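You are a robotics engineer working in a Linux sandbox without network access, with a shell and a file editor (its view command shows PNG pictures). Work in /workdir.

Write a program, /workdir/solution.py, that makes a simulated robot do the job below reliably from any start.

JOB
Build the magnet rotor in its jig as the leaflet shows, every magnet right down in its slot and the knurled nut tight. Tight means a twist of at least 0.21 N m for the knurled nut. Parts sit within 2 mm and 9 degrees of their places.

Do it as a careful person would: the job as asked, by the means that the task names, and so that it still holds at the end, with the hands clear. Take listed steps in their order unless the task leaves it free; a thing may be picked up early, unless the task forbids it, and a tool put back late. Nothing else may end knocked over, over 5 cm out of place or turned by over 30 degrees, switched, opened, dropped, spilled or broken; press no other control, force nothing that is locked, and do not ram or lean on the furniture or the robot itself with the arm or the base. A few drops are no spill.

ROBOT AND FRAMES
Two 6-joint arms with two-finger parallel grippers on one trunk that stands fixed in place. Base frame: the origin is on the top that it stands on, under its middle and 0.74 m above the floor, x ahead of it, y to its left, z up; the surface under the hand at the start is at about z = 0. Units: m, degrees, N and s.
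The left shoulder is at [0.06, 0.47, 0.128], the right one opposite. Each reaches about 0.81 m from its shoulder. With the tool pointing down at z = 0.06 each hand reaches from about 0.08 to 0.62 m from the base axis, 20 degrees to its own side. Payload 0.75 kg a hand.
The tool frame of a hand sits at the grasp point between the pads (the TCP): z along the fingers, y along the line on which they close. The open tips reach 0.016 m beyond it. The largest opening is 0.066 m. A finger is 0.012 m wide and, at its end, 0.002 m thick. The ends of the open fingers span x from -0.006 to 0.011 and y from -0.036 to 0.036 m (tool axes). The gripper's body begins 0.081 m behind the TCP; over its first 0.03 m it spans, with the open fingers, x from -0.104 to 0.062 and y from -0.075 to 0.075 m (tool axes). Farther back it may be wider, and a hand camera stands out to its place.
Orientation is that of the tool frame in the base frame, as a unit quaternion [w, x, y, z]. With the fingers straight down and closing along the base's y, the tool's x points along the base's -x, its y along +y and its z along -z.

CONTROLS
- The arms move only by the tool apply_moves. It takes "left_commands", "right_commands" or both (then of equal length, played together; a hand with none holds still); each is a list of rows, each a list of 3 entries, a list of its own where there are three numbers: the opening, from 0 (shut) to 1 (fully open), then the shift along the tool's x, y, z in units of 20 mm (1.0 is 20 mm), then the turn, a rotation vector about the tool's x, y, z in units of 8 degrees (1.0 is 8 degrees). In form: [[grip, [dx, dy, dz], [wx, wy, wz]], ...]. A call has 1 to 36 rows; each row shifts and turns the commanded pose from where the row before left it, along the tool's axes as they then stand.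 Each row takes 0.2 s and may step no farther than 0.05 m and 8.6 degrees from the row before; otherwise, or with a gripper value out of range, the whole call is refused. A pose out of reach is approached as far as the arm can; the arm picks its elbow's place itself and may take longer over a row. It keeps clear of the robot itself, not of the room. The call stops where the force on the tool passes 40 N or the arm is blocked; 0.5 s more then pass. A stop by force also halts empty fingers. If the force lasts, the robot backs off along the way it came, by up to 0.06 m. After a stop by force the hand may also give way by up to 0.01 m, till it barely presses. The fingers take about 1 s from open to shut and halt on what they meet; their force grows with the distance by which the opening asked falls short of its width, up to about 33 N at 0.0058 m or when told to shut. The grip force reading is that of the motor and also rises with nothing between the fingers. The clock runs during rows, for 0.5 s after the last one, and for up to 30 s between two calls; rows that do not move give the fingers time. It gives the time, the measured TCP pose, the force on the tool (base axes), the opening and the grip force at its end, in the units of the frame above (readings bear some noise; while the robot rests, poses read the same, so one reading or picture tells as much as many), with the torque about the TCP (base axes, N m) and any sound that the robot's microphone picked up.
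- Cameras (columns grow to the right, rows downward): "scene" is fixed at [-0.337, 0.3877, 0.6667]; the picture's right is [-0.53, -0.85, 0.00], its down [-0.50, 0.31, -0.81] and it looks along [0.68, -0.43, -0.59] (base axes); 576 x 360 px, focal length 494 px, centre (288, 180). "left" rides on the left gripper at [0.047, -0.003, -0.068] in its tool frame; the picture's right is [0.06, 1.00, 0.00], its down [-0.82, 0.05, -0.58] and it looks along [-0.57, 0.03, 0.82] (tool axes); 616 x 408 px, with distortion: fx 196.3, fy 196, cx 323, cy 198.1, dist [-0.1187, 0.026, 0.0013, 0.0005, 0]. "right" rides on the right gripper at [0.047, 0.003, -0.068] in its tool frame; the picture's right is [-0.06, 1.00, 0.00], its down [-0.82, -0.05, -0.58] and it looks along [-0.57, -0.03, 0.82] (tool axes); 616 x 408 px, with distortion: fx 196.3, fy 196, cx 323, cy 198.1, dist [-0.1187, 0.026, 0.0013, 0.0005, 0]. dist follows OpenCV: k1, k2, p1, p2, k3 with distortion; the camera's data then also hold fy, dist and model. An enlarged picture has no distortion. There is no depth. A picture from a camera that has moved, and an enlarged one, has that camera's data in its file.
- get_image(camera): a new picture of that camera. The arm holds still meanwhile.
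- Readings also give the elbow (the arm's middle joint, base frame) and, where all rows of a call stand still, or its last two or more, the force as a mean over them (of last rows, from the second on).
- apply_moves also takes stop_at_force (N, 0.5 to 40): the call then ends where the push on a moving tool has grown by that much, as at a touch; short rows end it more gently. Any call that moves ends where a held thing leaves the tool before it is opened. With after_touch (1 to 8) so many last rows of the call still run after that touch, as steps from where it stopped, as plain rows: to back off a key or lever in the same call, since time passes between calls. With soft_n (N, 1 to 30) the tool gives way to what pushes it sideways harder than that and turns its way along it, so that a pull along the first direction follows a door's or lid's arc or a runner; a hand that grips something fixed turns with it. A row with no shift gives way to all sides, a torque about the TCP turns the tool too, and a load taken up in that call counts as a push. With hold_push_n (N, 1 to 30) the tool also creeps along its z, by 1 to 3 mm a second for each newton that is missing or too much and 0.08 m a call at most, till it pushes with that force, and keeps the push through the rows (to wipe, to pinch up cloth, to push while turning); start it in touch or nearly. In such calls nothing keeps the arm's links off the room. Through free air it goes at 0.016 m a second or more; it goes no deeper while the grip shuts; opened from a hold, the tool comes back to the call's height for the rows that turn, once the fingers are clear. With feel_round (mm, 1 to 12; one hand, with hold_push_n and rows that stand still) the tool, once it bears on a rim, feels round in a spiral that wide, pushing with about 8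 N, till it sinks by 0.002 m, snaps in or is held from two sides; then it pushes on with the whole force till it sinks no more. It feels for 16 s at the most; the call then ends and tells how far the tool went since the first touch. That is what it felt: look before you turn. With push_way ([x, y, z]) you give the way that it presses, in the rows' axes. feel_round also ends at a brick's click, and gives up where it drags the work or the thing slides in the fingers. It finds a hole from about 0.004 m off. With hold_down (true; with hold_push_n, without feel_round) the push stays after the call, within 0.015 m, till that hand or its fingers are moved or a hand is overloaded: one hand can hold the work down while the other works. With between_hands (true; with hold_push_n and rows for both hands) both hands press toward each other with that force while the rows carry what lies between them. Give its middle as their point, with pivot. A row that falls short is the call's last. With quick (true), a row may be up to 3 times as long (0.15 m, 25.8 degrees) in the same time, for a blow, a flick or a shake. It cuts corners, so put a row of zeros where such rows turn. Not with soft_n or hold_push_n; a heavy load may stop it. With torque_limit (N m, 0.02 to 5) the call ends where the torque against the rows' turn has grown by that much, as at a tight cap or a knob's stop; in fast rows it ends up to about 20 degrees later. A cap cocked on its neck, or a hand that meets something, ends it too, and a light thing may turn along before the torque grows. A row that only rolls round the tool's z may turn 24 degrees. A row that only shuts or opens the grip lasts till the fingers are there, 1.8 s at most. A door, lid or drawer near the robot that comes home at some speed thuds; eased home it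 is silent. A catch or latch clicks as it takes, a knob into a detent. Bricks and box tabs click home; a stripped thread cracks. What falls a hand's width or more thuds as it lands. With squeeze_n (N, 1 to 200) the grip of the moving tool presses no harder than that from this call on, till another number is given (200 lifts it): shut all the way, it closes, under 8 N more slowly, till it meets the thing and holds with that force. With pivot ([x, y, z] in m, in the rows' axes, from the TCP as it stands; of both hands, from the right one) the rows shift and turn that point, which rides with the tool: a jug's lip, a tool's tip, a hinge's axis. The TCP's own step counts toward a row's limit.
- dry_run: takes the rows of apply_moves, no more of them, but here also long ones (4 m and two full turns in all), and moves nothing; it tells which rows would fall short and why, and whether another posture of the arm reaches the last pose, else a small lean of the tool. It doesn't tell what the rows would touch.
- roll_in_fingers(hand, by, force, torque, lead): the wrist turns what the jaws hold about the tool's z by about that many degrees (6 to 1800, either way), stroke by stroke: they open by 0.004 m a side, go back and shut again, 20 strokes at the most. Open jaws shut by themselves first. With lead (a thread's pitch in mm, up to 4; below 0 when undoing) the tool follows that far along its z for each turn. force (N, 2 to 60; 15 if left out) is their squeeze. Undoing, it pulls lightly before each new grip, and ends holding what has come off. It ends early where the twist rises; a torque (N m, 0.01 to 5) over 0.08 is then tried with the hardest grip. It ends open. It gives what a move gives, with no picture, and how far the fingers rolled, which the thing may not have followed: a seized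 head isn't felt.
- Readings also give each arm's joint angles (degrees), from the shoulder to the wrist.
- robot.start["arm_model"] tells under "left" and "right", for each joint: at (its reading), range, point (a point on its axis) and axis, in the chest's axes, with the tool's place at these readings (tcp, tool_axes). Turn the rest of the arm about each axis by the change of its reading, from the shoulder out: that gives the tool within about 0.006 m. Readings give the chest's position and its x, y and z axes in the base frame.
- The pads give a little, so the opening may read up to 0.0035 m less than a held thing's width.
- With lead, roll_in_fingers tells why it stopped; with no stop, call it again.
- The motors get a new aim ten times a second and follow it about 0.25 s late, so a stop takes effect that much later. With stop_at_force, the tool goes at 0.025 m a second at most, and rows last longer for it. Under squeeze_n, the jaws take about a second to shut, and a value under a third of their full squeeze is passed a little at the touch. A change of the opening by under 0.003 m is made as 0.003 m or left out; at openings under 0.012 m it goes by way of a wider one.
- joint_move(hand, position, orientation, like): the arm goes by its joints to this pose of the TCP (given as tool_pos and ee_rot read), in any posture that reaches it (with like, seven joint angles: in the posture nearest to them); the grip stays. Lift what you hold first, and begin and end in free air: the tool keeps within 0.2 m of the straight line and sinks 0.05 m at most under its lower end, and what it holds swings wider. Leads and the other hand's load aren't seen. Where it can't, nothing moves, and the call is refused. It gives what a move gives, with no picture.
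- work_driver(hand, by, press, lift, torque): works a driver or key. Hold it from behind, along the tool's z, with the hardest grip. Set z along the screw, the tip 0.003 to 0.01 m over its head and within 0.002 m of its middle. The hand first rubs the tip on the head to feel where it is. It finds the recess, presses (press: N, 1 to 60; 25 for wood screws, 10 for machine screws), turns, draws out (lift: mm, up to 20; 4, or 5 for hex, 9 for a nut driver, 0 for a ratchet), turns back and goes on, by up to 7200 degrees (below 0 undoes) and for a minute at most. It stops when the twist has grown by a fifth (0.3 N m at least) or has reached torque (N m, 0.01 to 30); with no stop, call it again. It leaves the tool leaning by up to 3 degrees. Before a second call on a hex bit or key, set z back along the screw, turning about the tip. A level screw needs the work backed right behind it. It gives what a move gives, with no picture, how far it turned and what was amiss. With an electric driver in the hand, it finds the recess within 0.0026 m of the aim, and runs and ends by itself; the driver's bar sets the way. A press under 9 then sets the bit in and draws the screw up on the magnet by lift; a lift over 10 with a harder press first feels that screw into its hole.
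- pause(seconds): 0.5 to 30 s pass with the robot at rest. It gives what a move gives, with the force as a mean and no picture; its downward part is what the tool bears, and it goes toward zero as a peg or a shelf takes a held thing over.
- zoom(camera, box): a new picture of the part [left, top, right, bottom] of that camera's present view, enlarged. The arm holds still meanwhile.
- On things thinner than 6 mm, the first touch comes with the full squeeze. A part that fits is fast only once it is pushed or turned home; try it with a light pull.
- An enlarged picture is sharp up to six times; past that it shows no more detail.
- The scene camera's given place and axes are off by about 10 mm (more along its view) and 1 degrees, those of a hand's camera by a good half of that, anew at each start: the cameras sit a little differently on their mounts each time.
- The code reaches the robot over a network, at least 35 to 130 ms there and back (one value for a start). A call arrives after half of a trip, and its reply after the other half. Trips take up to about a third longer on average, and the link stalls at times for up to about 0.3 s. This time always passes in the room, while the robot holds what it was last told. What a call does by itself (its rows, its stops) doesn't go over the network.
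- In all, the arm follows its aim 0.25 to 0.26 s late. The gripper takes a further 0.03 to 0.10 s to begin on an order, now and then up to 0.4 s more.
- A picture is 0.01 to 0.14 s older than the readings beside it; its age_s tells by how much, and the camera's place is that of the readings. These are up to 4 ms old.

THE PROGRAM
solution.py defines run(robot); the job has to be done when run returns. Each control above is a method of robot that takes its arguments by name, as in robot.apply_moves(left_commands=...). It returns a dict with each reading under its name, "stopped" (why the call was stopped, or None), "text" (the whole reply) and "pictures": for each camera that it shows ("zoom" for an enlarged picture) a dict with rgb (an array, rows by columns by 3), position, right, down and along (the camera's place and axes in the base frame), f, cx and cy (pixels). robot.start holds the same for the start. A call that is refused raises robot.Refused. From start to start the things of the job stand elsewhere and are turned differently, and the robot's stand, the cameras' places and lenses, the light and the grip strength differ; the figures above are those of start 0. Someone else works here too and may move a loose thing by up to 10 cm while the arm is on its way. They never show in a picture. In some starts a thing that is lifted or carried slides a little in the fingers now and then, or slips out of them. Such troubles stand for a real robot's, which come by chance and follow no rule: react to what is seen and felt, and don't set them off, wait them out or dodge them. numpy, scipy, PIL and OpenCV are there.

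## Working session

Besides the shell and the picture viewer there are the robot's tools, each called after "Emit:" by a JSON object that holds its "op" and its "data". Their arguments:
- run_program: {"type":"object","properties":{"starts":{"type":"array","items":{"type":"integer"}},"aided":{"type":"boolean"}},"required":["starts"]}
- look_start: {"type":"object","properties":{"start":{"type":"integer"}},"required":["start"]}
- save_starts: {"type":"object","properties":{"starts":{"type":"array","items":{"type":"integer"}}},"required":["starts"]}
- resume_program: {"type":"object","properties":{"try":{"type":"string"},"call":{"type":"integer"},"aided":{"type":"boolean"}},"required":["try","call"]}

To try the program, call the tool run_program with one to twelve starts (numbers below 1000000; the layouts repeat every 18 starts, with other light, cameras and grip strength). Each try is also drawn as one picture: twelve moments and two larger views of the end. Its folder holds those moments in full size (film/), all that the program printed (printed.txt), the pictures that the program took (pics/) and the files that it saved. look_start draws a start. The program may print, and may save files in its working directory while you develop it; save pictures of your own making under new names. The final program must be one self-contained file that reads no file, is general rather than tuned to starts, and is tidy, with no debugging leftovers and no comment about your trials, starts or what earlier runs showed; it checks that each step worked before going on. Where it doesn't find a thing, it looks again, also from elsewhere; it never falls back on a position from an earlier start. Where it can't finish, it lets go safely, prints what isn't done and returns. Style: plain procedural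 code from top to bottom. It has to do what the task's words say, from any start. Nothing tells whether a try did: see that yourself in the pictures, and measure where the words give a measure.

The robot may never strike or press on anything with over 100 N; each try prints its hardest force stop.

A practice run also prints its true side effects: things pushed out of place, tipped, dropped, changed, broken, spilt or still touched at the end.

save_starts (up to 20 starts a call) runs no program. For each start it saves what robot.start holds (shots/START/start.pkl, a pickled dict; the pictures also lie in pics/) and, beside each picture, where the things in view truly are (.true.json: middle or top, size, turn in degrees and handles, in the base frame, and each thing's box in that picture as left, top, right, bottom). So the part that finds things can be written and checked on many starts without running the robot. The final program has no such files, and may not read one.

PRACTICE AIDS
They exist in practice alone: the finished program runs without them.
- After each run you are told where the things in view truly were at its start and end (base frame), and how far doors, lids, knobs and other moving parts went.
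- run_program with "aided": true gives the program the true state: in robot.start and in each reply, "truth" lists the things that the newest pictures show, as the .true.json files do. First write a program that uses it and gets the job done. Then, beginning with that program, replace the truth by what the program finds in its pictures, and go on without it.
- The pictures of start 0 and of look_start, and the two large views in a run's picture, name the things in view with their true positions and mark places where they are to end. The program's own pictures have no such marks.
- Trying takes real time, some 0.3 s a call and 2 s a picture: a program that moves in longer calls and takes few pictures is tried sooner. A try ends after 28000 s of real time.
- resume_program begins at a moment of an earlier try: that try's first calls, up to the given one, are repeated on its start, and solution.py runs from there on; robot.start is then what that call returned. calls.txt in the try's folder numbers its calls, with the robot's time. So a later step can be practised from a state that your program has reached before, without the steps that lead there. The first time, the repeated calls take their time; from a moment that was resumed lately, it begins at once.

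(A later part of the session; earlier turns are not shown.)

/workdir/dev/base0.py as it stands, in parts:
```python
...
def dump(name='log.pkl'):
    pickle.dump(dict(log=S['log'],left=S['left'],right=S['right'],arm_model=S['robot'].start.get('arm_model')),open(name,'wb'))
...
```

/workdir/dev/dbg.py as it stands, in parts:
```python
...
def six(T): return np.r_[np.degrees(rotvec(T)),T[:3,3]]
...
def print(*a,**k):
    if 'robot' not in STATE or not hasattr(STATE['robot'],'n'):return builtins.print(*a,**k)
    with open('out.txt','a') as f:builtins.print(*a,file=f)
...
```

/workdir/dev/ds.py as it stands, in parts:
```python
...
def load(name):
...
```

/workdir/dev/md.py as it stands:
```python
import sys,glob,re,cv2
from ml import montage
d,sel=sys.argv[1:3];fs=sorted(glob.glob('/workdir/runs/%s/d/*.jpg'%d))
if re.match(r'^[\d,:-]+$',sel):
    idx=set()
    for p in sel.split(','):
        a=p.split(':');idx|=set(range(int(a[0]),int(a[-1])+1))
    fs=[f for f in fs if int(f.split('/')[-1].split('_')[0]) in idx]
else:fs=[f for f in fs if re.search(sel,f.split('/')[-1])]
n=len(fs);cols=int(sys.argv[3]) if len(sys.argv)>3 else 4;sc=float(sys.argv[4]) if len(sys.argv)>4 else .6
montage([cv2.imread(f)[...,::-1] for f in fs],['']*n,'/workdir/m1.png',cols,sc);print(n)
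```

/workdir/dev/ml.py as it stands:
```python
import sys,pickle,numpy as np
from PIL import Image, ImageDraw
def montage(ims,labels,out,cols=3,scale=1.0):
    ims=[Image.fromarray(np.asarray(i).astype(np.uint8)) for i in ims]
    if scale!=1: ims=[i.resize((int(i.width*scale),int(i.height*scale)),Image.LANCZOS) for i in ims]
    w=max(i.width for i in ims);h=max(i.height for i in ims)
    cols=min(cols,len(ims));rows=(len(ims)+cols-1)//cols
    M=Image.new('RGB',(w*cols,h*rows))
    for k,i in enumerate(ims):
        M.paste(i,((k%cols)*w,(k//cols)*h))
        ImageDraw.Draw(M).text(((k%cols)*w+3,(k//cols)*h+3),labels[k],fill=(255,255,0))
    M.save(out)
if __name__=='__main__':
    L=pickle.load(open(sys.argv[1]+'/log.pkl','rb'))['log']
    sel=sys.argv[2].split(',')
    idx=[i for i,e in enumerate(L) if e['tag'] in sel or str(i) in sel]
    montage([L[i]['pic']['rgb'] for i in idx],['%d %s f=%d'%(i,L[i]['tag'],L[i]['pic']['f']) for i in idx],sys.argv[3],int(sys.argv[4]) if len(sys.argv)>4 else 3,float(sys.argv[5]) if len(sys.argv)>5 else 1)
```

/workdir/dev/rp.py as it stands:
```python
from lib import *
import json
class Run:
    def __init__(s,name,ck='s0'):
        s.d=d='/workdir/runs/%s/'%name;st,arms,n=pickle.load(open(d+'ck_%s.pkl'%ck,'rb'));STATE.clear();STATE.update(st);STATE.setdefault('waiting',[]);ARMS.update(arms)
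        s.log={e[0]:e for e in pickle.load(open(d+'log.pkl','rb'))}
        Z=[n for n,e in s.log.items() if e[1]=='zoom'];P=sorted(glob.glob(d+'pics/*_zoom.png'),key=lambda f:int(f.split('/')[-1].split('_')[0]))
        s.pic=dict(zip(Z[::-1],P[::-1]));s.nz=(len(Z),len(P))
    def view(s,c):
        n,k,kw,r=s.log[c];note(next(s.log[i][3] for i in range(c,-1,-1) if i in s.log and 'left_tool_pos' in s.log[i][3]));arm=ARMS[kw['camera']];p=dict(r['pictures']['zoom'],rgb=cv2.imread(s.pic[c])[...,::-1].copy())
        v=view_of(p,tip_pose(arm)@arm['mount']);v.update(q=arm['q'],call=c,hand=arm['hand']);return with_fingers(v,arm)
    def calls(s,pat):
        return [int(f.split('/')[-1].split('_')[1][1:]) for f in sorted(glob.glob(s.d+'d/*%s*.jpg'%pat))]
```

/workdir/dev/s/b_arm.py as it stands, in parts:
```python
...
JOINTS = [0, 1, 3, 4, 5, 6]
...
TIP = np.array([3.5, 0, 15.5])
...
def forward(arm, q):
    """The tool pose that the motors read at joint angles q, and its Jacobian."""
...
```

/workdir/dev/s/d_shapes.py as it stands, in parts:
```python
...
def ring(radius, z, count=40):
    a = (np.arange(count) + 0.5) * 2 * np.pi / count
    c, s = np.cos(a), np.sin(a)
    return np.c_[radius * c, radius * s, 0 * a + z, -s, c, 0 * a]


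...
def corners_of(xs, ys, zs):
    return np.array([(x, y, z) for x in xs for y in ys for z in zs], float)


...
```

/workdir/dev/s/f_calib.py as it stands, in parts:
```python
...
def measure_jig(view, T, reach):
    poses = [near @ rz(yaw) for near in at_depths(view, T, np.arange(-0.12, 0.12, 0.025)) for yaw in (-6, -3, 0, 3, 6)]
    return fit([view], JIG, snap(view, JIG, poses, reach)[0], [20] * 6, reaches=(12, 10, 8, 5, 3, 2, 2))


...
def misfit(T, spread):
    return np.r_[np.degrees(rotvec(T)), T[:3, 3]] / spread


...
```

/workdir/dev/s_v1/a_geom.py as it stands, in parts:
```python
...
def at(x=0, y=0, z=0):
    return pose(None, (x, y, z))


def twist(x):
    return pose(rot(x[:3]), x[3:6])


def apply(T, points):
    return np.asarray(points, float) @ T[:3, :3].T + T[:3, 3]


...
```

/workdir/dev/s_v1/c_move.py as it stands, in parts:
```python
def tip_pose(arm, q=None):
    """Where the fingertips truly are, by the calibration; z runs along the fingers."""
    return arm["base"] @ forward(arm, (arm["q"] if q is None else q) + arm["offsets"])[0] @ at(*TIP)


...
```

```bash
cd /workdir; for s in 228 216 222 231; do echo "== $s"; head -50 runs/043_start$s/out.txt | cut -c1-220; done
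```

```text
== 228
[0 0s] ===== finding the jig cpu 0
[32 59s] calibrated 11 1.00 1.21
[62 120s] calibrated 11 1.00 0.56
CHECKPOINT s0 call 99 t 180.7
[99 181s] ===== the shaft cpu 18
[99 181s] candidates shaft 0.55(142,366,39 t0) 0.45(176,113,39 t0) 0.40(556,-134,45 t0) 0.40(463,-69,45 t0) 0.37(369,22,45 t0)
[103 202s] confirm shaft [141.48 368.18  37.01] tilt 0 score 0.63 share 0.56
[103 202s] plan shaft left True cost 15.4 w 13.8 [  6.50  14.05 -49.31 140.98 368.77  37.11] [-19.56   5.29 148.60 234.28  47.15  50.10]
[114 219s] shut [ -0.16  -0.34  -0.28] w 12.9
[121 237s] in hand shaft 0.62 [  0.31  -0.51  -1.11   0.91  -0.26  -3.86]
     aim 0.2,-0.7 18:0.7,-1.6,4.1
[126 255s] felt [  9.60   2.36  19.83]
[126 255s] peck BLOCKED
[133 263s] in hand shaft 0.62 [  0.46   1.18  -1.85   0.73  -0.10  -2.00]
     aim 1.2,0.2 aim 0.4,0.3 18:1.0,-0.3,3.7 12:2.3,-1.1,9.3
[142 282s] felt [  7.41  -3.68  20.58]
[142 282s] peck BLOCKED
[149 290s] in hand shaft 0.59 [ -0.92   2.40   2.34   0.88  -0.13  -1.88]
     aim -0.4,-0.2 18:1.1,-1.1,4.4
[154 308s] felt [ 11.94   0.88  20.31]
[154 308s] peck BLOCKED
[161 316s] in hand shaft 0.71 [  0.93   4.71   2.11   0.82   0.04  -1.95]
     aim -0.4,0.6 18:0.1,-0.9,3.8 12:2.9,-2.3,8.9
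[167 331s] felt [ 12.37  -1.20  19.49]
[167 331s] peck BLOCKED
[174 339s] in hand shaft 0.69 [  0.54  -1.16  -0.43   0.29   0.12  -2.36]
     aim 1.3,-0.5 aim 0.5,-1.1 aim 0.2,-0.1 18:1.7,-1.9,5.7
[185 366s] felt [ 11.86   0.31  21.27]
[185 366s] peck BLOCKED
[192 373s] in hand shaft 0.62 [  0.14  -0.59  -4.19   0.25  -0.10  -0.41]
  [call 198 apply_moves stopped: stopped in row 10 (left hand): it sank and bears again, or is held from two sides; the commanded pose is now the measured one]
     aim -0.4,0.6 18:0.1,-0.5,3.0 12:1.3,-2.1,8.3
[198 396s] felt [ -3.81   0.36  15.56]
  [call 199 apply_moves stopped: stopped in row 10 (left hand): it sank and bears again, or is held from two sides; the commanded pose is now the measured one]
[199 412s] felt [ -0.72  -1.85  -0.63]
[199 412s] peck ok
[208 431s] on jig shaft score 0.56 share 0.61 [ -1.02   0.05  11.17  -1.47  -1.14  -1.28]
CHECKPOINT s1 call 208 t 430.9
[208 431s] ===== the lower plate cpu 34
[208 431s] candidates plate 1.11(301,218,15 t0) 1.07(299,309,15 t0) 1.02(299,220,15 t0) 0.98(301,220,16 t0) 0.97(300,308,15 t0)
[212 444s] confirm plate [308.91 215.28  11.22] tilt 0 score 0.71 share 0.31
[216 454s] confirm plate [296.84 307.86  13.32] tilt 0 score 0.83 share 0.35
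[254 517s] candidates plate 1.12(297,311,15 t0) 1.11(300,220,15 t0) 1.01(299,310,16 t0) 0.94(297,316,21 t0) 0.90(299,220,16 t0)
[258 529s] confirm plate [296.17 306.66  13.30] tilt 0 score 0.82 share 0.35
[262 539s] confirm plate [307.27 214.55  13.83] tilt 0 score 0.68 share 0.31
[266 548s] confirm plate [296.62 306.68  12.24] tilt 0 score 0.83 share 0.46
[302 607s] candidates plate 1.16(300,308,3 t0) 1.14(301,308,9 t0) 1.14(301,307,8 t0) 1.13(302,219,18 t0) 1.12(302,220,17 t0)
[306 623s] confirm plate [293.86 307.72  14.13] tilt 1 score 0.78 share 0.36
[310 631s] confirm plate [296.99 306.95  12.77] tilt 1 score 0.85 share 0.47
[314 639s] confirm plate [296.36 307.63  13.64] tilt 1 score 0.85 share 0.41
== 216
[0 0s] ===== finding the jig cpu 0
[33 66s] calibrated 11 1.00 0.71
[63 132s] calibrated 11 1.00 0.41
CHECKPOINT s0 call 99 t 189.7
[99 190s] ===== the shaft cpu 19
[99 190s] candidates shaft 0.82(216,-80,39 t0) 0.45(309,98,39 t0) 0.39(409,124,39 t0) 0.37(529,-162,42 t0) 0.33(260,319,39 t0)
[104 212s] confirm shaft [215.52 -80.58  42.18] tilt 0 score 0.93 share 0.77
[104 212s] plan shaft left True cost 0.5 w 10.7 [-13.61 -10.62 -103.47 215.33 -81.33  42.10] [-11.69 -11.82 -88.81 282.65  48.91  50.10]
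[116 238s] shut [ -0.63   0.58  -0.16] w 9.8
  [call 118 apply_moves stopped: stopped in row 18 (right hand): the force on the tool passed its limit at 51 N (the readings are from after the stop) (hand on the other arm); the commanded pose is now the measured one]
REFUSED it found no way there; nothing moved
REFUSED it found no way there; nothing moved
REFUSED it found no way there; nothing moved
Traceback (most recent call last):
  File "solution.py", line 1669, in run
    step(*arguments);checkpoint('s%d'%i)
    ~~~~^^^^^^^^^^^^
  File "solution.py", line 1423, in stack
    stack_on(arm, shape, H, goal, entry, end)
    ~~~~~~~~^^^^^^^^^^^^^^^^^^^^^^^^^^^^^^^^^
  File "solution.py", line 1373, in stack_on
    post_watch(other(arm))
    ~~~~~~~~~~^^^^^^^^^^^^
  File "solution.py", line 1334, in post_watch
    raise Unfinished("the " + arm["hand"] + " hand can't get a view of the jig")
<run_path>.Unfinished: the right hand can't get a view of the jig

== 222
[0 0s] ===== finding the jig cpu 0
[33 61s] calibrated 11 1.00 0.33
[63 122s] calibrated 11 1.00 0.60
CHECKPOINT s0 call 100 t 178.6
[100 179s] ===== the shaft cpu 19
[100 179s] candidates shaft 0.66(363,22,45 t0) 0.47(288,-149,39 t0) 0.42(232,464,43 t0) 0.40(235,464,43 t0) 0.38(217,157,39 t0)
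[104 197s] confirm shaft [363.65  21.57  41.43] tilt 0 score 0.90 share 0.64
[104 197s] plan shaft right True cost 2.7 w 10.7 [  9.68 -12.85  73.65 363.86  22.32  42.10] [ 11.81 -11.75  89.72 290.91  53.64  50.10]
[116 221s] shut [ -0.00  -1.05  -0.07] w 13.0
[123 234s] in hand shaft 0.72 [ -0.68   0.07  -3.25  -0.38  -0.01  -1.47]
     aim 0.8,-0.1 aim 0.5,-0.1 18:0.8,0.4,2.1 12:1.7,3.8,6.5
[132 262s] felt [  3.41   3.14  10.86]
[133 278s] felt [  4.99   3.04   6.45]
  [call 134 apply_moves stopped: stopped in row 10 (right hand): it sank and bears again, or is held from two sides; the commanded pose is now the measured one]
[134 288s] felt [  4.64  -4.56  -1.65]
[134 288s] peck ok
[143 304s] on jig shaft score 0.07 share 0.25 [  0.00   3.61  15.46  -1.18   1.04  21.21]
[148 316s] confirm shaft [341.89  10.98  16.27] tilt 106 score 0.10 share 0.15
[154 331s] candidates shaft 0.45(547,-186,30 t95) 0.44(258,40,11 t80) 0.44(259,64,11 t80) 0.41(323,64,6 t95) 0.39(530,-161,35 t80)
[159 362s] confirm shaft [525.22 -163.58  46.34] tilt 0 score 0.28 share 0.22
[165 384s] confirm shaft [257.93  40.22   5.39] tilt 86 score 0.57 share 0.44
[203 452s] candidates shaft 0.50(258,64,6 t95) 0.45(287,7,6 t95) 0.45(258,42,11 t80) 0.42(322,39,11 t80) 0.41(323,65,6 t95)
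[207 494s] confirm shaft [257.89  65.44   7.53] tilt 87 score 0.48 share 0.43
[211 504s] confirm shaft [284.25   7.34   6.88] tilt 65 score 0.35 share 0.27
[215 514s] confirm shaft [257.14  40.63   7.56] tilt 86 score 0.51 share 0.38
[252 572s] candidates shaft 0.52(258,43,6 t95) 0.49(257,44,11 t80) 0.48(565,-238,32 t80) 0.43(216,159,39 t0) 0.43(228,458,58 t0)
[256 614s] confirm shaft [258.69  41.90   6.40] tilt 86 score 0.45 share 0.35
[260 628s] confirm shaft [256.78  41.77   6.24] tilt 87 score 0.55 share 0.47
[265 647s] confirm shaft [222.00 183.37  20.00] tilt 77 score 0.32 share 0.35
[301 702s] candidates shaft 0.45(258,64,6 t95) 0.45(260,42,6 t95) 0.43(235,464,43 t0) 0.43(323,41,11 t80) 0.43(290,100,13 t95)
[305 743s] confirm shaft [256.34  64.18   3.66] tilt 86 score 0.51 share 0.58
[309 754s] confirm shaft [259.39  40.97   5.56] tilt 84 score 0.45 share 0.35
[313 766s] confirm shaft [250.26 446.01  27.49] tilt 72 score 0.28 share 0.28
[317 780s] confirm shaft [319.96  40.90  18.20] tilt 73 score 0.37 share 0.33
[321 790s] confirm shaft [292.91  99.76   5.92] tilt 90 score 0.43 share 0.33
[321 790s] plan shaft left True cost 26.6 w 10.7 [-38.96 -23.90 -82.81 257.59  41.26   3.38] [-35.29  35.11  85.19 290.93  50.75  50.88]
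  [call 328 apply_moves stopped: stopped in row 5 (left hand): the force on the tool passed its limit at 55 N (the readings are from after the stop); the commanded pose is now the measured one]
  [call 329 apply_moves stopped: stopped in row 4 (left hand): the force on the tool passed its limit at 53 N (the readings are from after the stop); the commanded pose is now the measured one]
MISHAP the fingers didn't get round the shaft
[337 816s] on jig shaft score 0.16 share 0.19 [  3.15   0.27 143.19  -0.07  -0.82  15.73]
[341 825s] confirm shaft [258.61  40.31   5.68] tilt 86 score 0.51 share 0.39
[347 839s] candidates shaft 0.44(119,-381,9 t95) 0.44(258,43,6 t95) 0.43(116,-373,11 t80) 0.43(257,65,11 t80) 0.42(114,-370,11 t80)
[352 865s] confirm shaft [134.58 -394.96   5.93] tilt 80 score 0.33 share 0.22
[357 883s] confirm shaft [257.10  40.49   6.21] tilt 87 score 0.56 share 0.50
[395 950s] candidates shaft 0.50(258,64,6 t95) 0.46(289,6,6 t95) 0.45(258,42,11 t80) 0.42(285,99,11 t80) 0.41(322,65,6 t95)
[400 993s] confirm shaft [257.74  65.26   5.99] tilt 88 score 0.48 share 0.41
[404 1003s] confirm shaft [285.49   7.21   6.56] tilt 67 score 0.37 share 0.28
[408 1013s] confirm shaft [257.59  40.71   7.61] tilt 85 score 0.51 share 0.42
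[445 1071s] candidates shaft 0.50(258,40,7 t95) 0.49(592,-234,10 t95) 0.49(569,-238,35 t80) 0.47(260,41,11 t80) 0.46(227,458,58 t0)
[449 1112s] confirm shaft [257.83  41.45   5.19] tilt 86 score 0.46 share 0.37
== 231
[0 0s] ===== finding the jig cpu 0
[33 60s] calibrated 11 1.00 0.45
[62 120s] calibrated 11 1.00 0.39
CHECKPOINT s0 call 98 t 181.8
[98 182s] ===== the shaft cpu 16
[98 182s] candidates shaft 0.53(52,70,39 t0) 0.44(250,272,42 t0) 0.41(197,501,39 t0) 0.37(69,150,39 t0) 0.37(226,490,39 t0)
[104 210s] confirm shaft [ 54.73  71.69  41.41] tilt 0 score 0.69 share 0.73
[104 210s] plan shaft left True cost 6.7 w 10.7 [-20.08  36.53  55.18  53.70  70.06  42.70] [-31.37  31.26  86.19 186.69  98.49  50.70]
[116 235s] shut [ -0.62   0.75   0.20] w 12.7
[123 249s] in hand shaft 0.61 [ -1.16  -3.38   3.95  -8.99  -1.20   0.83]
     aim 0.3,-0.1 18:0.4,0.1,0.6 12:0.5,0.3,2.2 7:1.1,-2.3,7.4
[130 275s] felt [  2.50  -2.00  10.36]
  [call 131 apply_moves stopped: stopped in row 10 (left hand): it sank and bears again, or is held from two sides; the commanded pose is now the measured one]
[131 287s] felt [  4.37   3.56 -11.28]
[131 287s] peck ok
[139 311s] on jig shaft score 0.10 share 0.12 [  0.44  -0.71  15.31  -1.30   1.71  -0.29]
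[143 321s] confirm shaft [ 34.24  57.11  33.72] tilt 63 score 0.23 share 0.22
[149 335s] candidates shaft 0.47(154,89,11 t80) 0.46(270,9,23 t80) 0.46(154,112,11 t80) 0.45(294,1,11 t80) 0.45(153,143,52 t0)
[153 360s] confirm shaft [153.59  88.86   5.61] tilt 86 score 0.52 share 0.43
[157 372s] confirm shaft [276.57   0.38   8.90] tilt 96 score 0.69 share 0.61
[157 372s] plan shaft left True cost 31.4 w 13.8 [  5.46 -45.77  20.93 275.83  -0.03   6.98] [ 51.69  29.97 -110.85 187.83 102.41  51.07]
MISHAP the fingers didn't get round the shaft
[176 408s] on jig shaft score 0.10 share 0.13 [  3.70   1.05  16.55  -2.14   5.73   3.81]
[180 418s] confirm shaft [276.52  -1.16   7.66] tilt 95 score 0.59 share 0.68
[180 418s] plan shaft left True cost 35.1 w 13.8 [  8.95 -44.62  18.38 275.70  -1.41   7.08] [ 51.69  29.97 -110.85 187.83 102.41  51.07]
MISHAP the fingers didn't get round the shaft
[199 452s] on jig shaft score 0.09 share 0.13 [  2.55   1.60  18.09  -3.17   3.97   1.64]
[203 462s] confirm shaft [277.33  -2.02   7.63] tilt 95 score 0.60 share 0.58
[203 462s] plan shaft left True cost 38.2 w 13.8 [  2.28 -45.55  21.37 276.60  -2.55   7.24] [ 51.69  29.97 -110.85 187.83 102.41  51.07]
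MISHAP the fingers didn't get round the shaft
[222 497s] on jig shaft score 0.11 share 0.13 [  2.94   0.47  16.48  -1.90   5.19   1.69]
[226 506s] confirm shaft [277.65  -0.85   5.62] tilt 96 score 0.59 share 0.71
[226 506s] turning place 11.084763915852996 [  0.00   0.00   0.00  60.00 220.00   0.00]
[226 506s] plan shaft left False cost 36.1 w 13.8 [ -7.75 -43.52  23.35 276.94  -1.81   3.12] [ -0.00  55.00   0.00  57.54 220.00  43.28]
MISHAP the fingers didn't get round the shaft
[245 542s] on jig shaft score 0.11 share 0.15 [  0.82   2.73  15.12  -3.33   2.86   2.11]
[249 550s] confirm shaft [277.75  -1.13   5.11] tilt 96 score 0.66 share 0.69
[249 550s] turning place 11.084763915852996 [  0.00   0.00   0.00  60.00 220.00   0.00]
[249 550s] plan shaft left False cost 42.1 w 13.8 [  7.18 -40.89  19.54 276.81  -1.49   2.52] [ -0.00  55.00   0.00  57.54 220.00  43.28]
[260 570s] shut [ -1.25  -0.99  -1.22] w 9.9
MISHAP the fingers missed the shaft
[267 585s] on jig shaft score 0.09 share 0.13 [  1.99   2.17  16.97  -3.55   3.61   1.92]
[271 593s] confirm shaft [274.83   1.35   9.32] tilt 104 score 0.65 share 0.44
Traceback (most recent call last):
  File "solution.py", line 1669, in run
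    step(*arguments);checkpoint('s%d'%i)
    ~~~~^^^^^^^^^^^^
  File "solution.py", line 1432, in stack
    raise Unfinished("the " + shape["name"] + " isn't in its place")
<run_path>.Unfinished: the shaft isn't in its place
```

```bash
cd /workdir/dev; cat lib.py; python md.py 043_start228 1:13 5 0.55; grep -h calibrated ../runs/0{37,39,43}*/{out,printed}.txt 2>/dev/null | awk '{print $NF}' | tr '\n' ' '
```

```text
import glob,os
_d=os.path.dirname(os.path.abspath(__file__))
exec(''.join(open(f).read() for f in sorted(glob.glob(_d+'/s/*.py'))+[_d+'/dbg.py']))
from ml import montage
13
0.65 0.44 0.48 0.34 0.53 0.38 0.36 0.38 0.69 0.47 0.68 0.47 0.61 0.41 0.46 0.37 0.40 0.59 0.77 0.50 0.57 0.40 0.62 0.66 0.53 0.33 0.81 0.54 0.54 0.68 0.71 0.41 0.65 0.50 0.43 0.46 0.33 0.60 1.21 0.56 0.45 0.39 
```

View /workdir/m1.png

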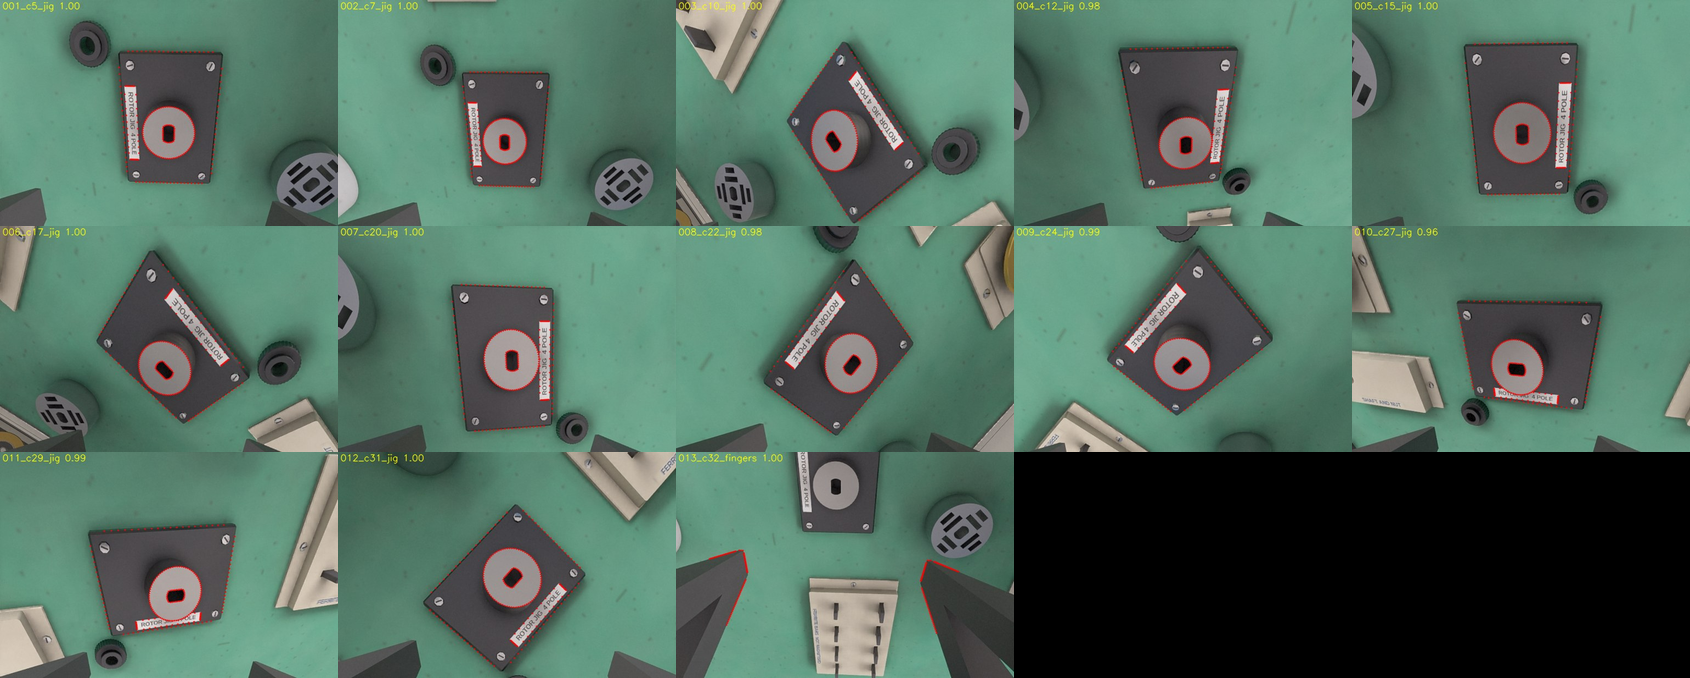

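```bash
cd /workdir/dev; cat > t22.py <<'E'
from lib import *
from rp import Run
import rp
out=[]
for d in sorted(glob.glob('/workdir/runs/043_*')+glob.glob('/workdir/runs/039_*')):
    name=d.split('/')[-1]
    try:R=Run(name)
    except Exception as e:print(name,e);continue
    S=rp.STATE;A=rp.ARMS
    calls=[c for c in R.calls('_jig') if c<70]
    D={'left':[],'right':[]}
    for c in calls:
        v=R.view(c)
        T,share=rp.measure_jig(v,S['jig'],30)
        # joint history
        qs=[np.radians(R.log[i][3][v['hand']+'_joint angles'])[JOINTS] for i in sorted(R.log) if i<=c and 'left_tool_pos' in R.log[i][3]]
        prev=next((q for q in qs[::-1] if abs(q-qs[-1]).max()>.02),qs[0])
        if share>.8:D[v['hand']].append(dict(q=v['q'],prev=prev,seen=inv(v['camera'])@T,call=c,f=v['f'],q7=np.array(R.log[max(i for i in R.log if i<=c and 'left_tool_pos' in R.log[i][3])][3][v['hand']+'_joint angles'])))
    for h in D:out.append(dict(name=name,hand=h,arm={k:v for k,v in A[h].items()},jig=S['jig'].copy(),sights=D[h]))
    print(name,len(D['left']),len(D['right']),flush=True)
pickle.dump(out,open('/tmp/sights.pkl','wb'))
E
time python t22.py
```

```text
039_start108 11 11
039_start111 12 11
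039_start112 12 11
039_start114 12 11
039_start115 11 11
039_start117 11 11
039_start120 12 11
039_start123 12 11
039_start124 11 10
039_start125 12 11
043_start216 12 11
043_start217 10 11
043_start218 12 11
043_start222 12 10
043_start228 12 10
043_start231 12 11
real	0m42.379s
user	0m42.010s
sys	0m0.411s
```

```bash
cd /workdir/dev; cat > t23.py <<'E'
from lib import *
D=pickle.load(open('/tmp/sights.pkl','rb'))
def solve(d,extra,prior,skip=None):
    arm,jig=d['arm'],d['jig'];S=d['sights']
    F=[extra(arm,s) for s in S]   # 6 x n
    n=F[0].shape[1]
    def res(x,i):
        s=S[i]
        q=s['q']+np.r_[0,x[:5]]+F[i]@x[17:17+n]
        seen=s['seen'].copy()
        return misfit(inv(jig@twist(x[11:17]))@forward(arm,q)[0]@arm['read_mount']@twist(x[5:11])@seen,[.15,.15,.1,.3,.3,.3])
    def m(x):return np.concatenate([res(x,i) for i in range(len(S)) if i!=skip]+[np.degrees(x[:5])/2,np.degrees(x[5:8]),x[8:11]/6,np.degrees(x[11:14])/[.5,.5,10],x[14:17]/[30,30,8],np.degrees(x[17:])/prior])
    r=least_squares(m,np.zeros(17+n),loss='soft_l1',f_scale=2,x_scale='jac',max_nfev=30)
    R=np.array([res(r.x,i) for i in range(len(S))])*[.15,.15,.1,.3,.3,.3]
    return r.x,R
none=lambda a,s:np.zeros((6,0))
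lash=lambda a,s:np.diag(np.sign(s['q']-s['prev']))
gain=lambda a,s:np.diag(s['q']-np.radians([0,10,80,0,85,0]))
grav=lambda a,s:np.diag(forward(a,s['q'])[1][5]/400)[:,1:3]
sinq=lambda a,s:np.c_[np.diag(np.sin(s['q'])),np.diag(np.cos(s['q']))]
if __name__=='__main__':
  for d in D:
    o=[]
    for e in (none,lash,gain,grav,sinq):
        x,R=solve(d,e,1.0);o.append('%.2f/%.2f'%(np.sqrt((R[:,:3]**2).mean()),np.sqrt((R[:,3:]**2).mean())))
        if e is lash:xl=np.degrees(x[17:])
        if e is gain:xg=np.degrees(x[17:])
    print(d['name'][4:],d['hand'][0],*o,xl,xg,flush=True)
E
time python t23.py
```

```text
start108 l 0.17/0.48 0.17/0.45 0.17/0.46 0.17/0.46 0.15/0.43 [ -0.01  -0.05  -0.03  -0.04  -0.01  -0.02] [ -0.26  -0.19  -0.07  -0.13   0.02   0.01]
start108 r 0.06/0.15 0.07/0.14 0.06/0.14 0.07/0.15 0.06/0.13 [  0.00   0.01   0.02  -0.01   0.03  -0.01] [ -0.15  -0.05   0.03  -0.06   0.08   0.00]
start111 l 0.14/0.38 0.14/0.37 0.14/0.37 0.14/0.38 0.14/0.29 [  0.00   0.01   0.03   0.04   0.02   0.00] [ -0.20   0.09   0.18  -0.18   0.11  -0.01]
start111 r 0.07/0.25 0.07/0.23 0.06/0.23 0.07/0.23 0.06/0.21 [ -0.01  -0.03  -0.03  -0.04   0.02   0.01] [ -0.25  -0.05   0.09  -0.42   0.08  -0.01]
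start112 l 0.16/0.56 0.16/0.55 0.15/0.52 0.16/0.56 0.15/0.52 [ -0.00  -0.02  -0.03   0.01  -0.04   0.02] [ -0.53  -0.38  -0.35  -0.20  -0.20  -0.01]
start112 r 0.04/0.13 0.04/0.13 0.04/0.13 0.04/0.13 0.04/0.13 [  0.01   0.00   0.00   0.00  -0.00  -0.00] [ -0.17   0.06   0.04  -0.21   0.05   0.00]
start114 l 0.07/0.15 0.07/0.15 0.07/0.15 0.07/0.16 0.06/0.11 [  0.01   0.02   0.02  -0.00   0.00  -0.02] [  0.06   0.02  -0.01  -0.22  -0.10   0.00]
start114 r 0.15/0.30 0.14/0.28 0.14/0.27 0.15/0.27 0.14/0.24 [  0.02   0.02   0.00   0.02   0.02   0.01] [ -0.17  -0.10   0.07  -0.37   0.30  -0.01]
start115 l 0.41/0.52 0.41/0.45 0.39/0.43 0.41/0.49 0.36/0.42 [  0.03   0.08   0.05  -0.00   0.04   0.03] [ -0.64  -0.60  -0.39  -0.71  -0.19   0.01]
start115 r 0.21/0.72 0.20/0.67 0.20/0.62 0.21/0.72 0.18/0.58 [  0.07  -0.03  -0.02   0.12  -0.02   0.02] [  0.88   0.52   0.44   0.27   0.24  -0.01]
start117 l 0.13/0.34 0.13/0.31 0.13/0.32 0.14/0.28 0.11/0.25 [ -0.02  -0.01   0.03  -0.01   0.03  -0.05] [ -0.01   0.07   0.26  -0.02   0.11  -0.01]
start117 r 0.09/0.16 0.08/0.15 0.07/0.15 0.08/0.16 0.07/0.14 [  0.01   0.01   0.01  -0.03  -0.00   0.02] [ -0.35  -0.12   0.09  -0.15   0.05   0.01]
start120 l 0.08/0.24 0.09/0.21 0.08/0.21 0.08/0.23 0.08/0.19 [  0.01   0.04   0.03   0.01   0.02   0.02] [ -0.04  -0.29  -0.19   0.22  -0.10   0.02]
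start120 r 0.15/0.43 0.14/0.41 0.16/0.35 0.16/0.40 0.15/0.33 [  0.02   0.05   0.09   0.01   0.10  -0.05] [  0.00  -0.57  -0.63  -0.04  -0.32   0.01]
start123 l 0.15/0.58 0.15/0.58 0.15/0.58 0.15/0.58 0.14/0.55 [  0.01   0.01   0.01  -0.00   0.01   0.02] [  0.02  -0.05  -0.09  -0.01  -0.09  -0.01]
start123 r 0.04/0.16 0.04/0.15 0.04/0.15 0.04/0.16 0.04/0.15 [ -0.00   0.00  -0.00  -0.00   0.02  -0.00] [ -0.19  -0.23  -0.16   0.32   0.08  -0.01]
start124 l 0.19/0.42 0.17/0.42 0.18/0.43 0.19/0.42 0.16/0.35 [  0.02   0.05   0.01  -0.00   0.03  -0.05] [ -0.18  -0.03  -0.02  -0.09   0.17  -0.01]
start124 r 0.15/0.18 0.15/0.16 0.14/0.18 0.15/0.18 0.14/0.16 [  0.02  -0.00  -0.01  -0.02   0.00  -0.03] [ -0.14   0.03   0.09  -0.35  -0.02  -0.01]
start125 l 0.17/0.34 0.16/0.31 0.17/0.32 0.17/0.33 0.15/0.30 [ -0.00  -0.00   0.04  -0.01   0.04   0.04] [ -0.23  -0.28  -0.06   0.13   0.06   0.00]
start125 r 0.13/0.33 0.12/0.34 0.12/0.28 0.12/0.32 0.12/0.27 [ -0.03   0.00  -0.01  -0.07  -0.00  -0.02] [  0.06   0.42   0.48  -0.44   0.30  -0.01]
start216 l 0.11/0.38 0.11/0.37 0.12/0.36 0.12/0.35 0.11/0.32 [  0.01   0.01   0.02   0.02   0.02  -0.02] [ -0.14  -0.16  -0.07  -0.23  -0.01  -0.00]
start216 r 0.08/0.13 0.07/0.12 0.07/0.13 0.08/0.13 0.07/0.13 [  0.02   0.01   0.02   0.02   0.01   0.02] [  0.05   0.11   0.16  -0.13   0.07  -0.00]
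start217 l 0.27/0.61 0.25/0.53 0.26/0.58 0.26/0.58 0.25/0.51 [ -0.01   0.19   0.27   0.02   0.26  -0.01] [ -0.32  -0.29  -0.13   0.17   0.15  -0.01]
start217 r 0.32/0.69 0.31/0.69 0.29/0.57 0.31/0.68 0.28/0.56 [  0.00   0.00   0.03  -0.03   0.00  -0.04] [  1.34   0.76   0.62  -0.29  -0.03  -0.03]
start218 l 0.38/0.93 0.37/0.93 0.35/0.92 0.35/0.93 0.33/0.87 [  0.00   0.01   0.04  -0.03   0.02   0.02] [ -0.26  -0.38  -0.26  -0.29  -0.28  -0.00]
start218 r 0.09/0.16 0.09/0.14 0.08/0.14 0.09/0.16 0.08/0.12 [  0.01   0.02   0.02   0.01   0.00   0.01] [ -0.15  -0.24  -0.24  -0.18  -0.30   0.01]
start222 l 0.07/0.21 0.07/0.20 0.07/0.19 0.07/0.20 0.07/0.18 [  0.01   0.00   0.01   0.01   0.01   0.01] [ -0.08  -0.20  -0.08   0.02  -0.05   0.00]
start222 r 0.12/0.35 0.12/0.32 0.12/0.35 0.12/0.33 0.11/0.31 [  0.02   0.01  -0.01  -0.01   0.03   0.03] [  0.10  -0.10  -0.10   0.05  -0.02   0.02]
start228 l 0.08/0.19 0.08/0.15 0.08/0.17 0.07/0.19 0.07/0.17 [  0.01   0.05   0.04   0.03   0.01  -0.00] [  0.07  -0.13  -0.15   0.07  -0.19  -0.00]
start228 r 0.10/0.21 0.08/0.19 0.09/0.19 0.09/0.21 0.09/0.17 [ -0.02   0.01   0.01  -0.05  -0.03  -0.04] [ -0.36  -0.17  -0.17  -0.21  -0.11  -0.00]
start231 l 0.15/0.57 0.15/0.57 0.15/0.57 0.15/0.56 0.15/0.54 [ -0.00  -0.00  -0.01   0.01   0.02   0.02] [ -0.16  -0.09  -0.09   0.05  -0.01  -0.01]
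start231 r 0.16/0.60 0.16/0.59 0.16/0.60 0.16/0.60 0.16/0.60 [ -0.01   0.00  -0.00   0.01  -0.01   0.00] [  0.24  -0.25  -0.06   0.07  -0.33  -0.00]
real	2m19.936s
user	2m20.050s
sys	0m0.044s
```

```bash
cd /workdir/dev; cat > t24.py <<'E'
from lib import *
D=pickle.load(open('/tmp/sights.pkl','rb'))
P=np.vstack([ring(21,28,6)[:,:3],corners_of((-55,55),(-40,40),[6.3])])
def solve(d,mode):
    arm,jig=d['arm'],d['jig'];S=d['sights']
    U=[(lambda p:p[:,:2]/p[:,2:])(apply(s['seen'],P)) for s in S]
    pr=np.array([.02,.02,.02,.02,.02])*np.array(mode)+1e-7
    def res(x,i):
        s=S[i];q=s['q']+np.r_[0,x[:5]]
        p=apply(inv(forward(arm,q)[0]@arm['read_mount']@twist(x[5:11]))@jig@twist(x[11:17]),P);u=p[:,:2]/p[:,2:]
        l=x[17:]*pr
        u=u*(1+l[0]+l[4]*np.array([1,-1])+l[3]*(u**2).sum(1)[:,None])+l[1:3]
        return ((u-U[i])*p[:,2:]).ravel()
    def m(x):return np.concatenate([res(x,i)/.3 for i in range(len(S))]+[np.degrees(x[:5])/2,np.degrees(x[5:8]),x[8:11]/6,np.degrees(x[11:14])/[.5,.5,10],x[14:17]/[30,30,8],x[17:]])
    r=least_squares(m,np.zeros(22),x_scale='jac',max_nfev=30)
    return r.x,np.array([res(r.x,i) for i in range(len(S))]),r.x[17:]*pr
if __name__=='__main__':
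  for d in D:
    o=[]
    for mode in ([0,0,0,0,0],[1,0,0,0,0],[1,1,1,0,0],[1,1,1,1,1]):
        x,R,l=solve(d,mode);o.append('%.2f'%np.sqrt((R**2).mean()))
    fing=six(inv(at(*-TIP)@d['arm']['read_mount']@twist(x[5:11])@inv(d['arm']['mount'])))
    print(d['name'][4:],d['hand'][0],*o,100*l,fing,flush=True)
E
time python t24.py
```

```text
start108 l 0.17 0.17 0.17 0.17 [  0.27  -0.26  -0.10   0.02   0.01] [ -0.13  -0.08  -1.47  -0.11   0.21  -1.59]
start108 r 0.14 0.14 0.14 0.13 [  0.21   0.12   0.81  -0.52  -0.00] [ -0.02   0.36  -0.47   0.51  -0.16  -0.15]
start111 l 0.37 0.37 0.36 0.36 [ -0.13  -0.53   0.08  -0.71  -0.02] [ -0.16   0.35   0.16   0.01   0.65  -3.10]
start111 r 0.22 0.22 0.22 0.22 [ -0.22   0.07  -0.04  -0.14  -0.03] [ -0.19  -0.05  -0.09   0.48  -0.55  -0.79]
start112 l 0.20 0.20 0.20 0.19 [  0.07  -0.01   0.92  -0.40   0.09] [ -0.03   0.35   0.08   0.94  -0.13   0.34]
start112 r 0.13 0.13 0.13 0.12 [  0.00  -0.05   0.10  -0.31  -0.06] [ -0.01   0.05   0.40   0.23   0.13  -1.68]
start114 l 0.15 0.14 0.14 0.14 [  0.41   0.04   0.41  -0.21  -0.01] [  0.03   0.19   0.47   0.02  -0.01  -0.26]
start114 r 0.25 0.25 0.25 0.25 [ -0.16  -0.08   0.16  -0.14   0.03] [  0.04  -0.10  -0.36   0.87   0.28  -1.34]
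start115 l 0.35 0.35 0.35 0.35 [  0.51   0.23   0.15  -0.13  -0.09] [  0.04   0.13   0.20  -0.25  -0.30  -0.31]
start115 r 0.22 0.22 0.21 0.21 [ -0.72   0.19  -0.42  -0.22  -0.00] [ -0.03   0.02   0.22   0.27  -0.43  -3.32]
start117 l 0.23 0.23 0.23 0.23 [ -0.41  -0.49  -0.22  -0.66  -0.11] [  0.04   0.23  -0.19   0.32   1.03  -2.60]
start117 r 0.15 0.15 0.15 0.14 [  0.39   0.06   0.76  -0.72  -0.03] [ -0.02   0.39  -0.35   0.13  -0.16   0.51]
start120 l 0.16 0.15 0.15 0.15 [  0.52   0.03   0.09  -0.25  -0.12] [ -0.02   0.02  -1.06  -0.22  -0.17  -0.95]
start120 r 0.15 0.15 0.14 0.14 [  0.39  -0.26   1.55  -0.66   0.09] [ -0.13   0.75   0.52   0.67   0.41   0.76]
start123 l 0.18 0.18 0.18 0.18 [  0.41   0.12   0.59  -0.26   0.04] [ -0.05   0.17   0.03   0.40  -0.44   0.23]
start123 r 0.11 0.11 0.11 0.11 [  0.10   0.09   0.56  -0.36   0.03] [ -0.08   0.24   0.12   0.55  -0.32   1.26]
start124 l 0.20 0.20 0.20 0.20 [ -0.18  -0.01   0.19  -0.05   0.06] [  0.09   0.12  -0.37   0.58   0.23  -1.88]
start124 r 0.19 0.19 0.19 0.18 [  0.16  -0.19   0.54  -0.48  -0.00] [ -0.06   0.25   0.83   0.24   0.33  -0.57]
start125 l 0.19 0.19 0.18 0.18 [ -0.31  -0.21   0.09  -0.37  -0.07] [  0.03   0.13   0.73   0.47   0.51  -2.17]
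start125 r 0.20 0.20 0.20 0.20 [ -0.54   0.09  -0.14  -0.55  -0.08] [  0.01   0.00   1.24   0.78  -0.08  -3.63]
start216 l 0.24 0.24 0.23 0.23 [ -0.49  -0.33   0.30  -0.27   0.08] [  0.02   0.05  -1.28   1.35   0.62  -1.78]
start216 r 0.14 0.14 0.14 0.14 [ -0.11   0.15   0.79  -0.60   0.05] [  0.01   0.48   0.08   0.79  -0.28  -1.13]
start217 l 0.38 0.37 0.36 0.34 [  0.78   0.34   3.42  -2.83  -0.19] [  0.30   1.90  -0.77   1.03  -0.35   1.59]
start217 r 0.28 0.28 0.28 0.26 [ -1.09  -0.35  -0.29  -1.28  -0.33] [ -0.07   0.16   0.63   0.80   0.70  -4.20]
start218 l 0.37 0.36 0.33 0.32 [  1.79   0.44   2.83  -1.55  -0.15] [  0.27   1.19   0.21   0.25  -0.54   5.77]
start218 r 0.18 0.18 0.17 0.17 [  0.17   0.02   0.77  -0.45   0.04] [ -0.04   0.33   0.61   0.51  -0.03   0.27]
start222 l 0.12 0.12 0.12 0.12 [  0.29  -0.10   0.15   0.09   0.04] [  0.04  -0.05   0.28   0.15   0.33   0.30]
start222 r 0.32 0.31 0.31 0.31 [ -0.05   0.06   0.95  -0.97   0.03] [ -0.26   0.74   0.61   0.12  -0.61   0.36]
start228 l 0.16 0.16 0.16 0.16 [  0.02  -0.06   0.52  -0.66  -0.05] [  0.05   0.36  -1.03   0.54  -0.02  -0.70]
start228 r 0.12 0.11 0.11 0.11 [  0.20   0.02   0.63  -0.70  -0.10] [ -0.07   0.34   0.39   0.34  -0.13  -0.74]
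start231 l 0.15 0.15 0.15 0.15 [  0.07  -0.07   0.42  -0.15   0.09] [ -0.02   0.11   0.23   0.60   0.05  -0.77]
start231 r 0.19 0.19 0.19 0.19 [  0.05   0.07   0.32  -0.32   0.05] [  0.00   0.15  -0.58   0.33  -0.18  -7.75]
real	1m17.240s
user	1m17.332s
sys	0m0.068s
```

```bash
cd /workdir/dev; cat > t25.py <<'E'
from t24 import *
for d in D:
    arm=d['arm'];R=[]
    for s in d['sights']:
        p=apply(inv(tip_pose(arm,s['q'])@arm['mount'])@d['jig'],P);u=apply(s['seen'],P)
        R.append((p[:,:2]/p[:,2:]-u[:,:2]/u[:,2:])*p[:,2:])
    x,R2,l=solve(d,[0]*5)
    print(d['name'][4:],d['hand'][0],'%.2f %.2f'%(np.sqrt(np.mean(np.square(R))),np.sqrt((R2**2).mean())),np.degrees(arm['offsets'][1:]),np.degrees(x[:5]),six(arm['base']))
E
time python t25.py
```

```text
start108 l 0.36 0.17 [ -0.60   0.02   2.59   1.43  -6.17] [ -0.87   0.17   2.63   1.21  -4.70] [ -0.38   0.57   1.09   8.17  -1.26   0.73]
start108 r 0.25 0.14 [  0.26  -0.32  -2.47  -0.74   1.94] [  0.53  -0.19  -2.42  -0.94   1.64] [ -0.11  -0.15   1.34 -10.75  -2.01  -2.75]
start111 l 0.61 0.37 [ -0.21  -0.47  -0.73   4.14   1.90] [  0.01  -0.20  -0.87   3.70   1.90] [  0.02   0.40  -0.46  -4.31   1.89  -1.93]
start111 r 0.27 0.22 [ -0.49   0.31   1.17   1.95   0.80] [ -0.42   0.35   1.02   1.97   0.24] [ -0.35   0.17  -0.10   0.60  -1.75  -2.53]
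start112 l 0.27 0.20 [  0.07  -0.35   1.35   0.39   0.41] [  0.69  -0.21   1.39   0.18   0.37] [ -0.14  -0.08   0.47   3.95  -0.51  -1.97]
start112 r 0.20 0.13 [ -0.26   0.51   0.84  -0.63  -2.14] [ -0.48   0.59   0.82  -0.73  -1.45] [  0.08  -0.08  -0.41   3.51   0.36   0.00]
start114 l 0.27 0.15 [ -0.43  -0.55   1.25  -0.41   2.47] [ -0.48  -0.42   1.25  -0.58   1.75] [  0.12   0.56   0.59   4.05   2.08  -2.41]
start114 r 0.39 0.25 [ -0.02  -0.93   4.98  -0.60   0.05] [ -0.13  -1.07   5.03  -0.65   0.58] [  0.32   0.15  -1.31  10.53  -0.81  -1.82]
start115 l 0.55 0.35 [ -0.95   0.08  -1.57   1.31   0.92] [ -0.67   0.00  -1.63   1.24   0.49] [  0.87   0.28  -0.49  -4.42   0.78  -7.07]
start115 r 0.26 0.22 [  0.36  -0.02  -1.99  -0.00   0.21] [  0.22   0.15  -1.93  -0.19   0.63] [ -0.34  -0.79   0.96  -6.72  -0.53  -6.29]
start117 l 0.52 0.23 [ -0.87  -0.51  -2.01   1.84   0.87] [  0.94  -0.49  -2.07   1.51   0.60] [  1.12   0.21  -1.10  -9.29   2.55 -12.42]
start117 r 0.24 0.15 [ -0.05   0.02  -0.20   2.09   0.29] [  0.81   0.00  -0.20   1.95  -0.22] [ -0.12   0.03  -0.05   0.36   0.21  -1.25]
start120 l 0.31 0.16 [ -0.26  -0.15   3.59  -0.47  -4.60] [ -0.20   0.08   3.61  -0.75  -3.58] [ -0.08  -0.06   0.68   5.63   0.81  -1.90]
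start120 r 0.29 0.15 [ -0.09  -0.19   0.01   1.13  -0.29] [ -0.12  -0.11   0.06   0.92   0.30] [ -0.08  -0.31  -0.15   1.70  -1.56  -5.25]
start123 l 0.32 0.18 [  0.25  -0.95  -0.81   1.07   2.91] [  0.43  -0.90  -0.72   0.96   3.10] [  0.27   0.03  -0.01  -0.12  -0.27  -4.99]
start123 r 0.16 0.11 [  0.19   0.19   0.94  -0.20   1.59] [  0.59  -0.19   1.00  -0.16   1.52] [ -0.10  -0.53  -0.53   5.05   1.05  -0.58]
start124 l 0.46 0.20 [ -0.95   0.12  -1.07  -1.16  -0.05] [ -0.62   0.42  -1.18  -1.40  -0.24] [  0.86   0.20  -0.65  -5.60   3.63  -8.92]
start124 r 0.29 0.19 [ -0.51   0.47   2.42  -1.55  -2.82] [ -0.20   0.55   2.44  -1.68  -1.84] [ -0.28  -0.23  -0.49   4.31  -1.58  -3.76]
start125 l 0.34 0.19 [  0.14   0.19   2.12  -0.60   2.74] [ -0.24   0.37   2.16  -0.75   2.27] [  0.04  -0.39   0.11   1.49   2.63  -2.17]
start125 r 0.33 0.20 [ -0.68   0.14   4.53   2.02  -3.20] [ -0.76   0.50   4.52   1.62  -2.10] [ -0.22  -0.21  -1.90  15.90  -1.27  -6.86]
start216 l 0.50 0.24 [ -1.02   0.04   2.68   1.48  -5.95] [ -0.46   0.08   2.57   1.22  -5.08] [  0.07   0.58   1.05   7.79   0.13  -2.94]
start216 r 0.37 0.14 [ -0.32  -0.38  -2.51  -0.72   1.88] [  0.00  -0.15  -2.41  -0.96   1.75] [ -0.65   0.08   1.46 -12.03  -3.67  -7.12]
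start217 l 0.52 0.38 [ -0.68   0.60   2.56   1.80  -0.61] [ -0.50   0.68   2.59   1.58   0.19] [  0.20  -0.05   1.48  12.18   0.99  -2.68]
start217 r 0.38 0.28 [ -0.54   0.26   2.26  -1.82   0.39] [ -0.30   0.30   2.31  -1.85   1.03] [ -0.46   0.02   0.11  -0.94  -2.87  -4.32]
start218 l 0.41 0.37 [ -0.56  -0.53   0.36   0.72   3.61] [ -0.04  -0.58   0.34   0.72   3.40] [  0.41   0.34  -0.11  -1.35   1.02  -5.32]
start218 r 0.24 0.18 [ -0.11  -0.82  -0.27   0.78   0.68] [ -0.06  -0.81  -0.26   0.76   1.36] [ -0.13   0.35   0.31  -3.03  -0.85  -2.11]
start222 l 0.20 0.12 [ -0.46  -0.57   1.28  -0.39   2.35] [ -0.41  -0.51   1.29  -0.48   1.86] [  0.15   0.55   0.67   4.72   2.39  -2.66]
start222 r 0.39 0.32 [ -0.38  -1.21   4.93  -0.42  -0.09] [  0.80  -1.33   4.91  -0.44   0.07] [ -0.05   0.31  -1.29  10.15  -1.70  -5.73]
start228 l 1.03 0.16 [  0.02  -0.31   2.70  -0.13  -3.70] [  0.17  -0.06   3.58  -0.59  -3.66] [ -0.78   0.50   0.13   0.37   0.23   2.39]
start228 r 0.25 0.12 [ -0.00  -0.26   0.02   1.15  -0.44] [  0.26  -0.09   0.03   0.95  -0.00] [ -0.08  -0.40  -0.09   1.30  -1.42  -4.98]
start231 l 0.26 0.15 [  0.42  -0.87  -0.78   0.99   2.91] [  0.70  -0.65  -0.69   0.72   2.63] [  0.13  -0.12  -0.04  -0.16  -0.45  -3.58]
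start231 r 0.21 0.19 [ -0.08   0.76   0.85  -0.74   1.37] [ -0.40   0.80   0.91  -0.69   0.91] [ -0.13  -0.26  -0.45   4.07   0.95   0.80]
real	0m20.252s
user	0m20.360s
sys	0m0.056s
```

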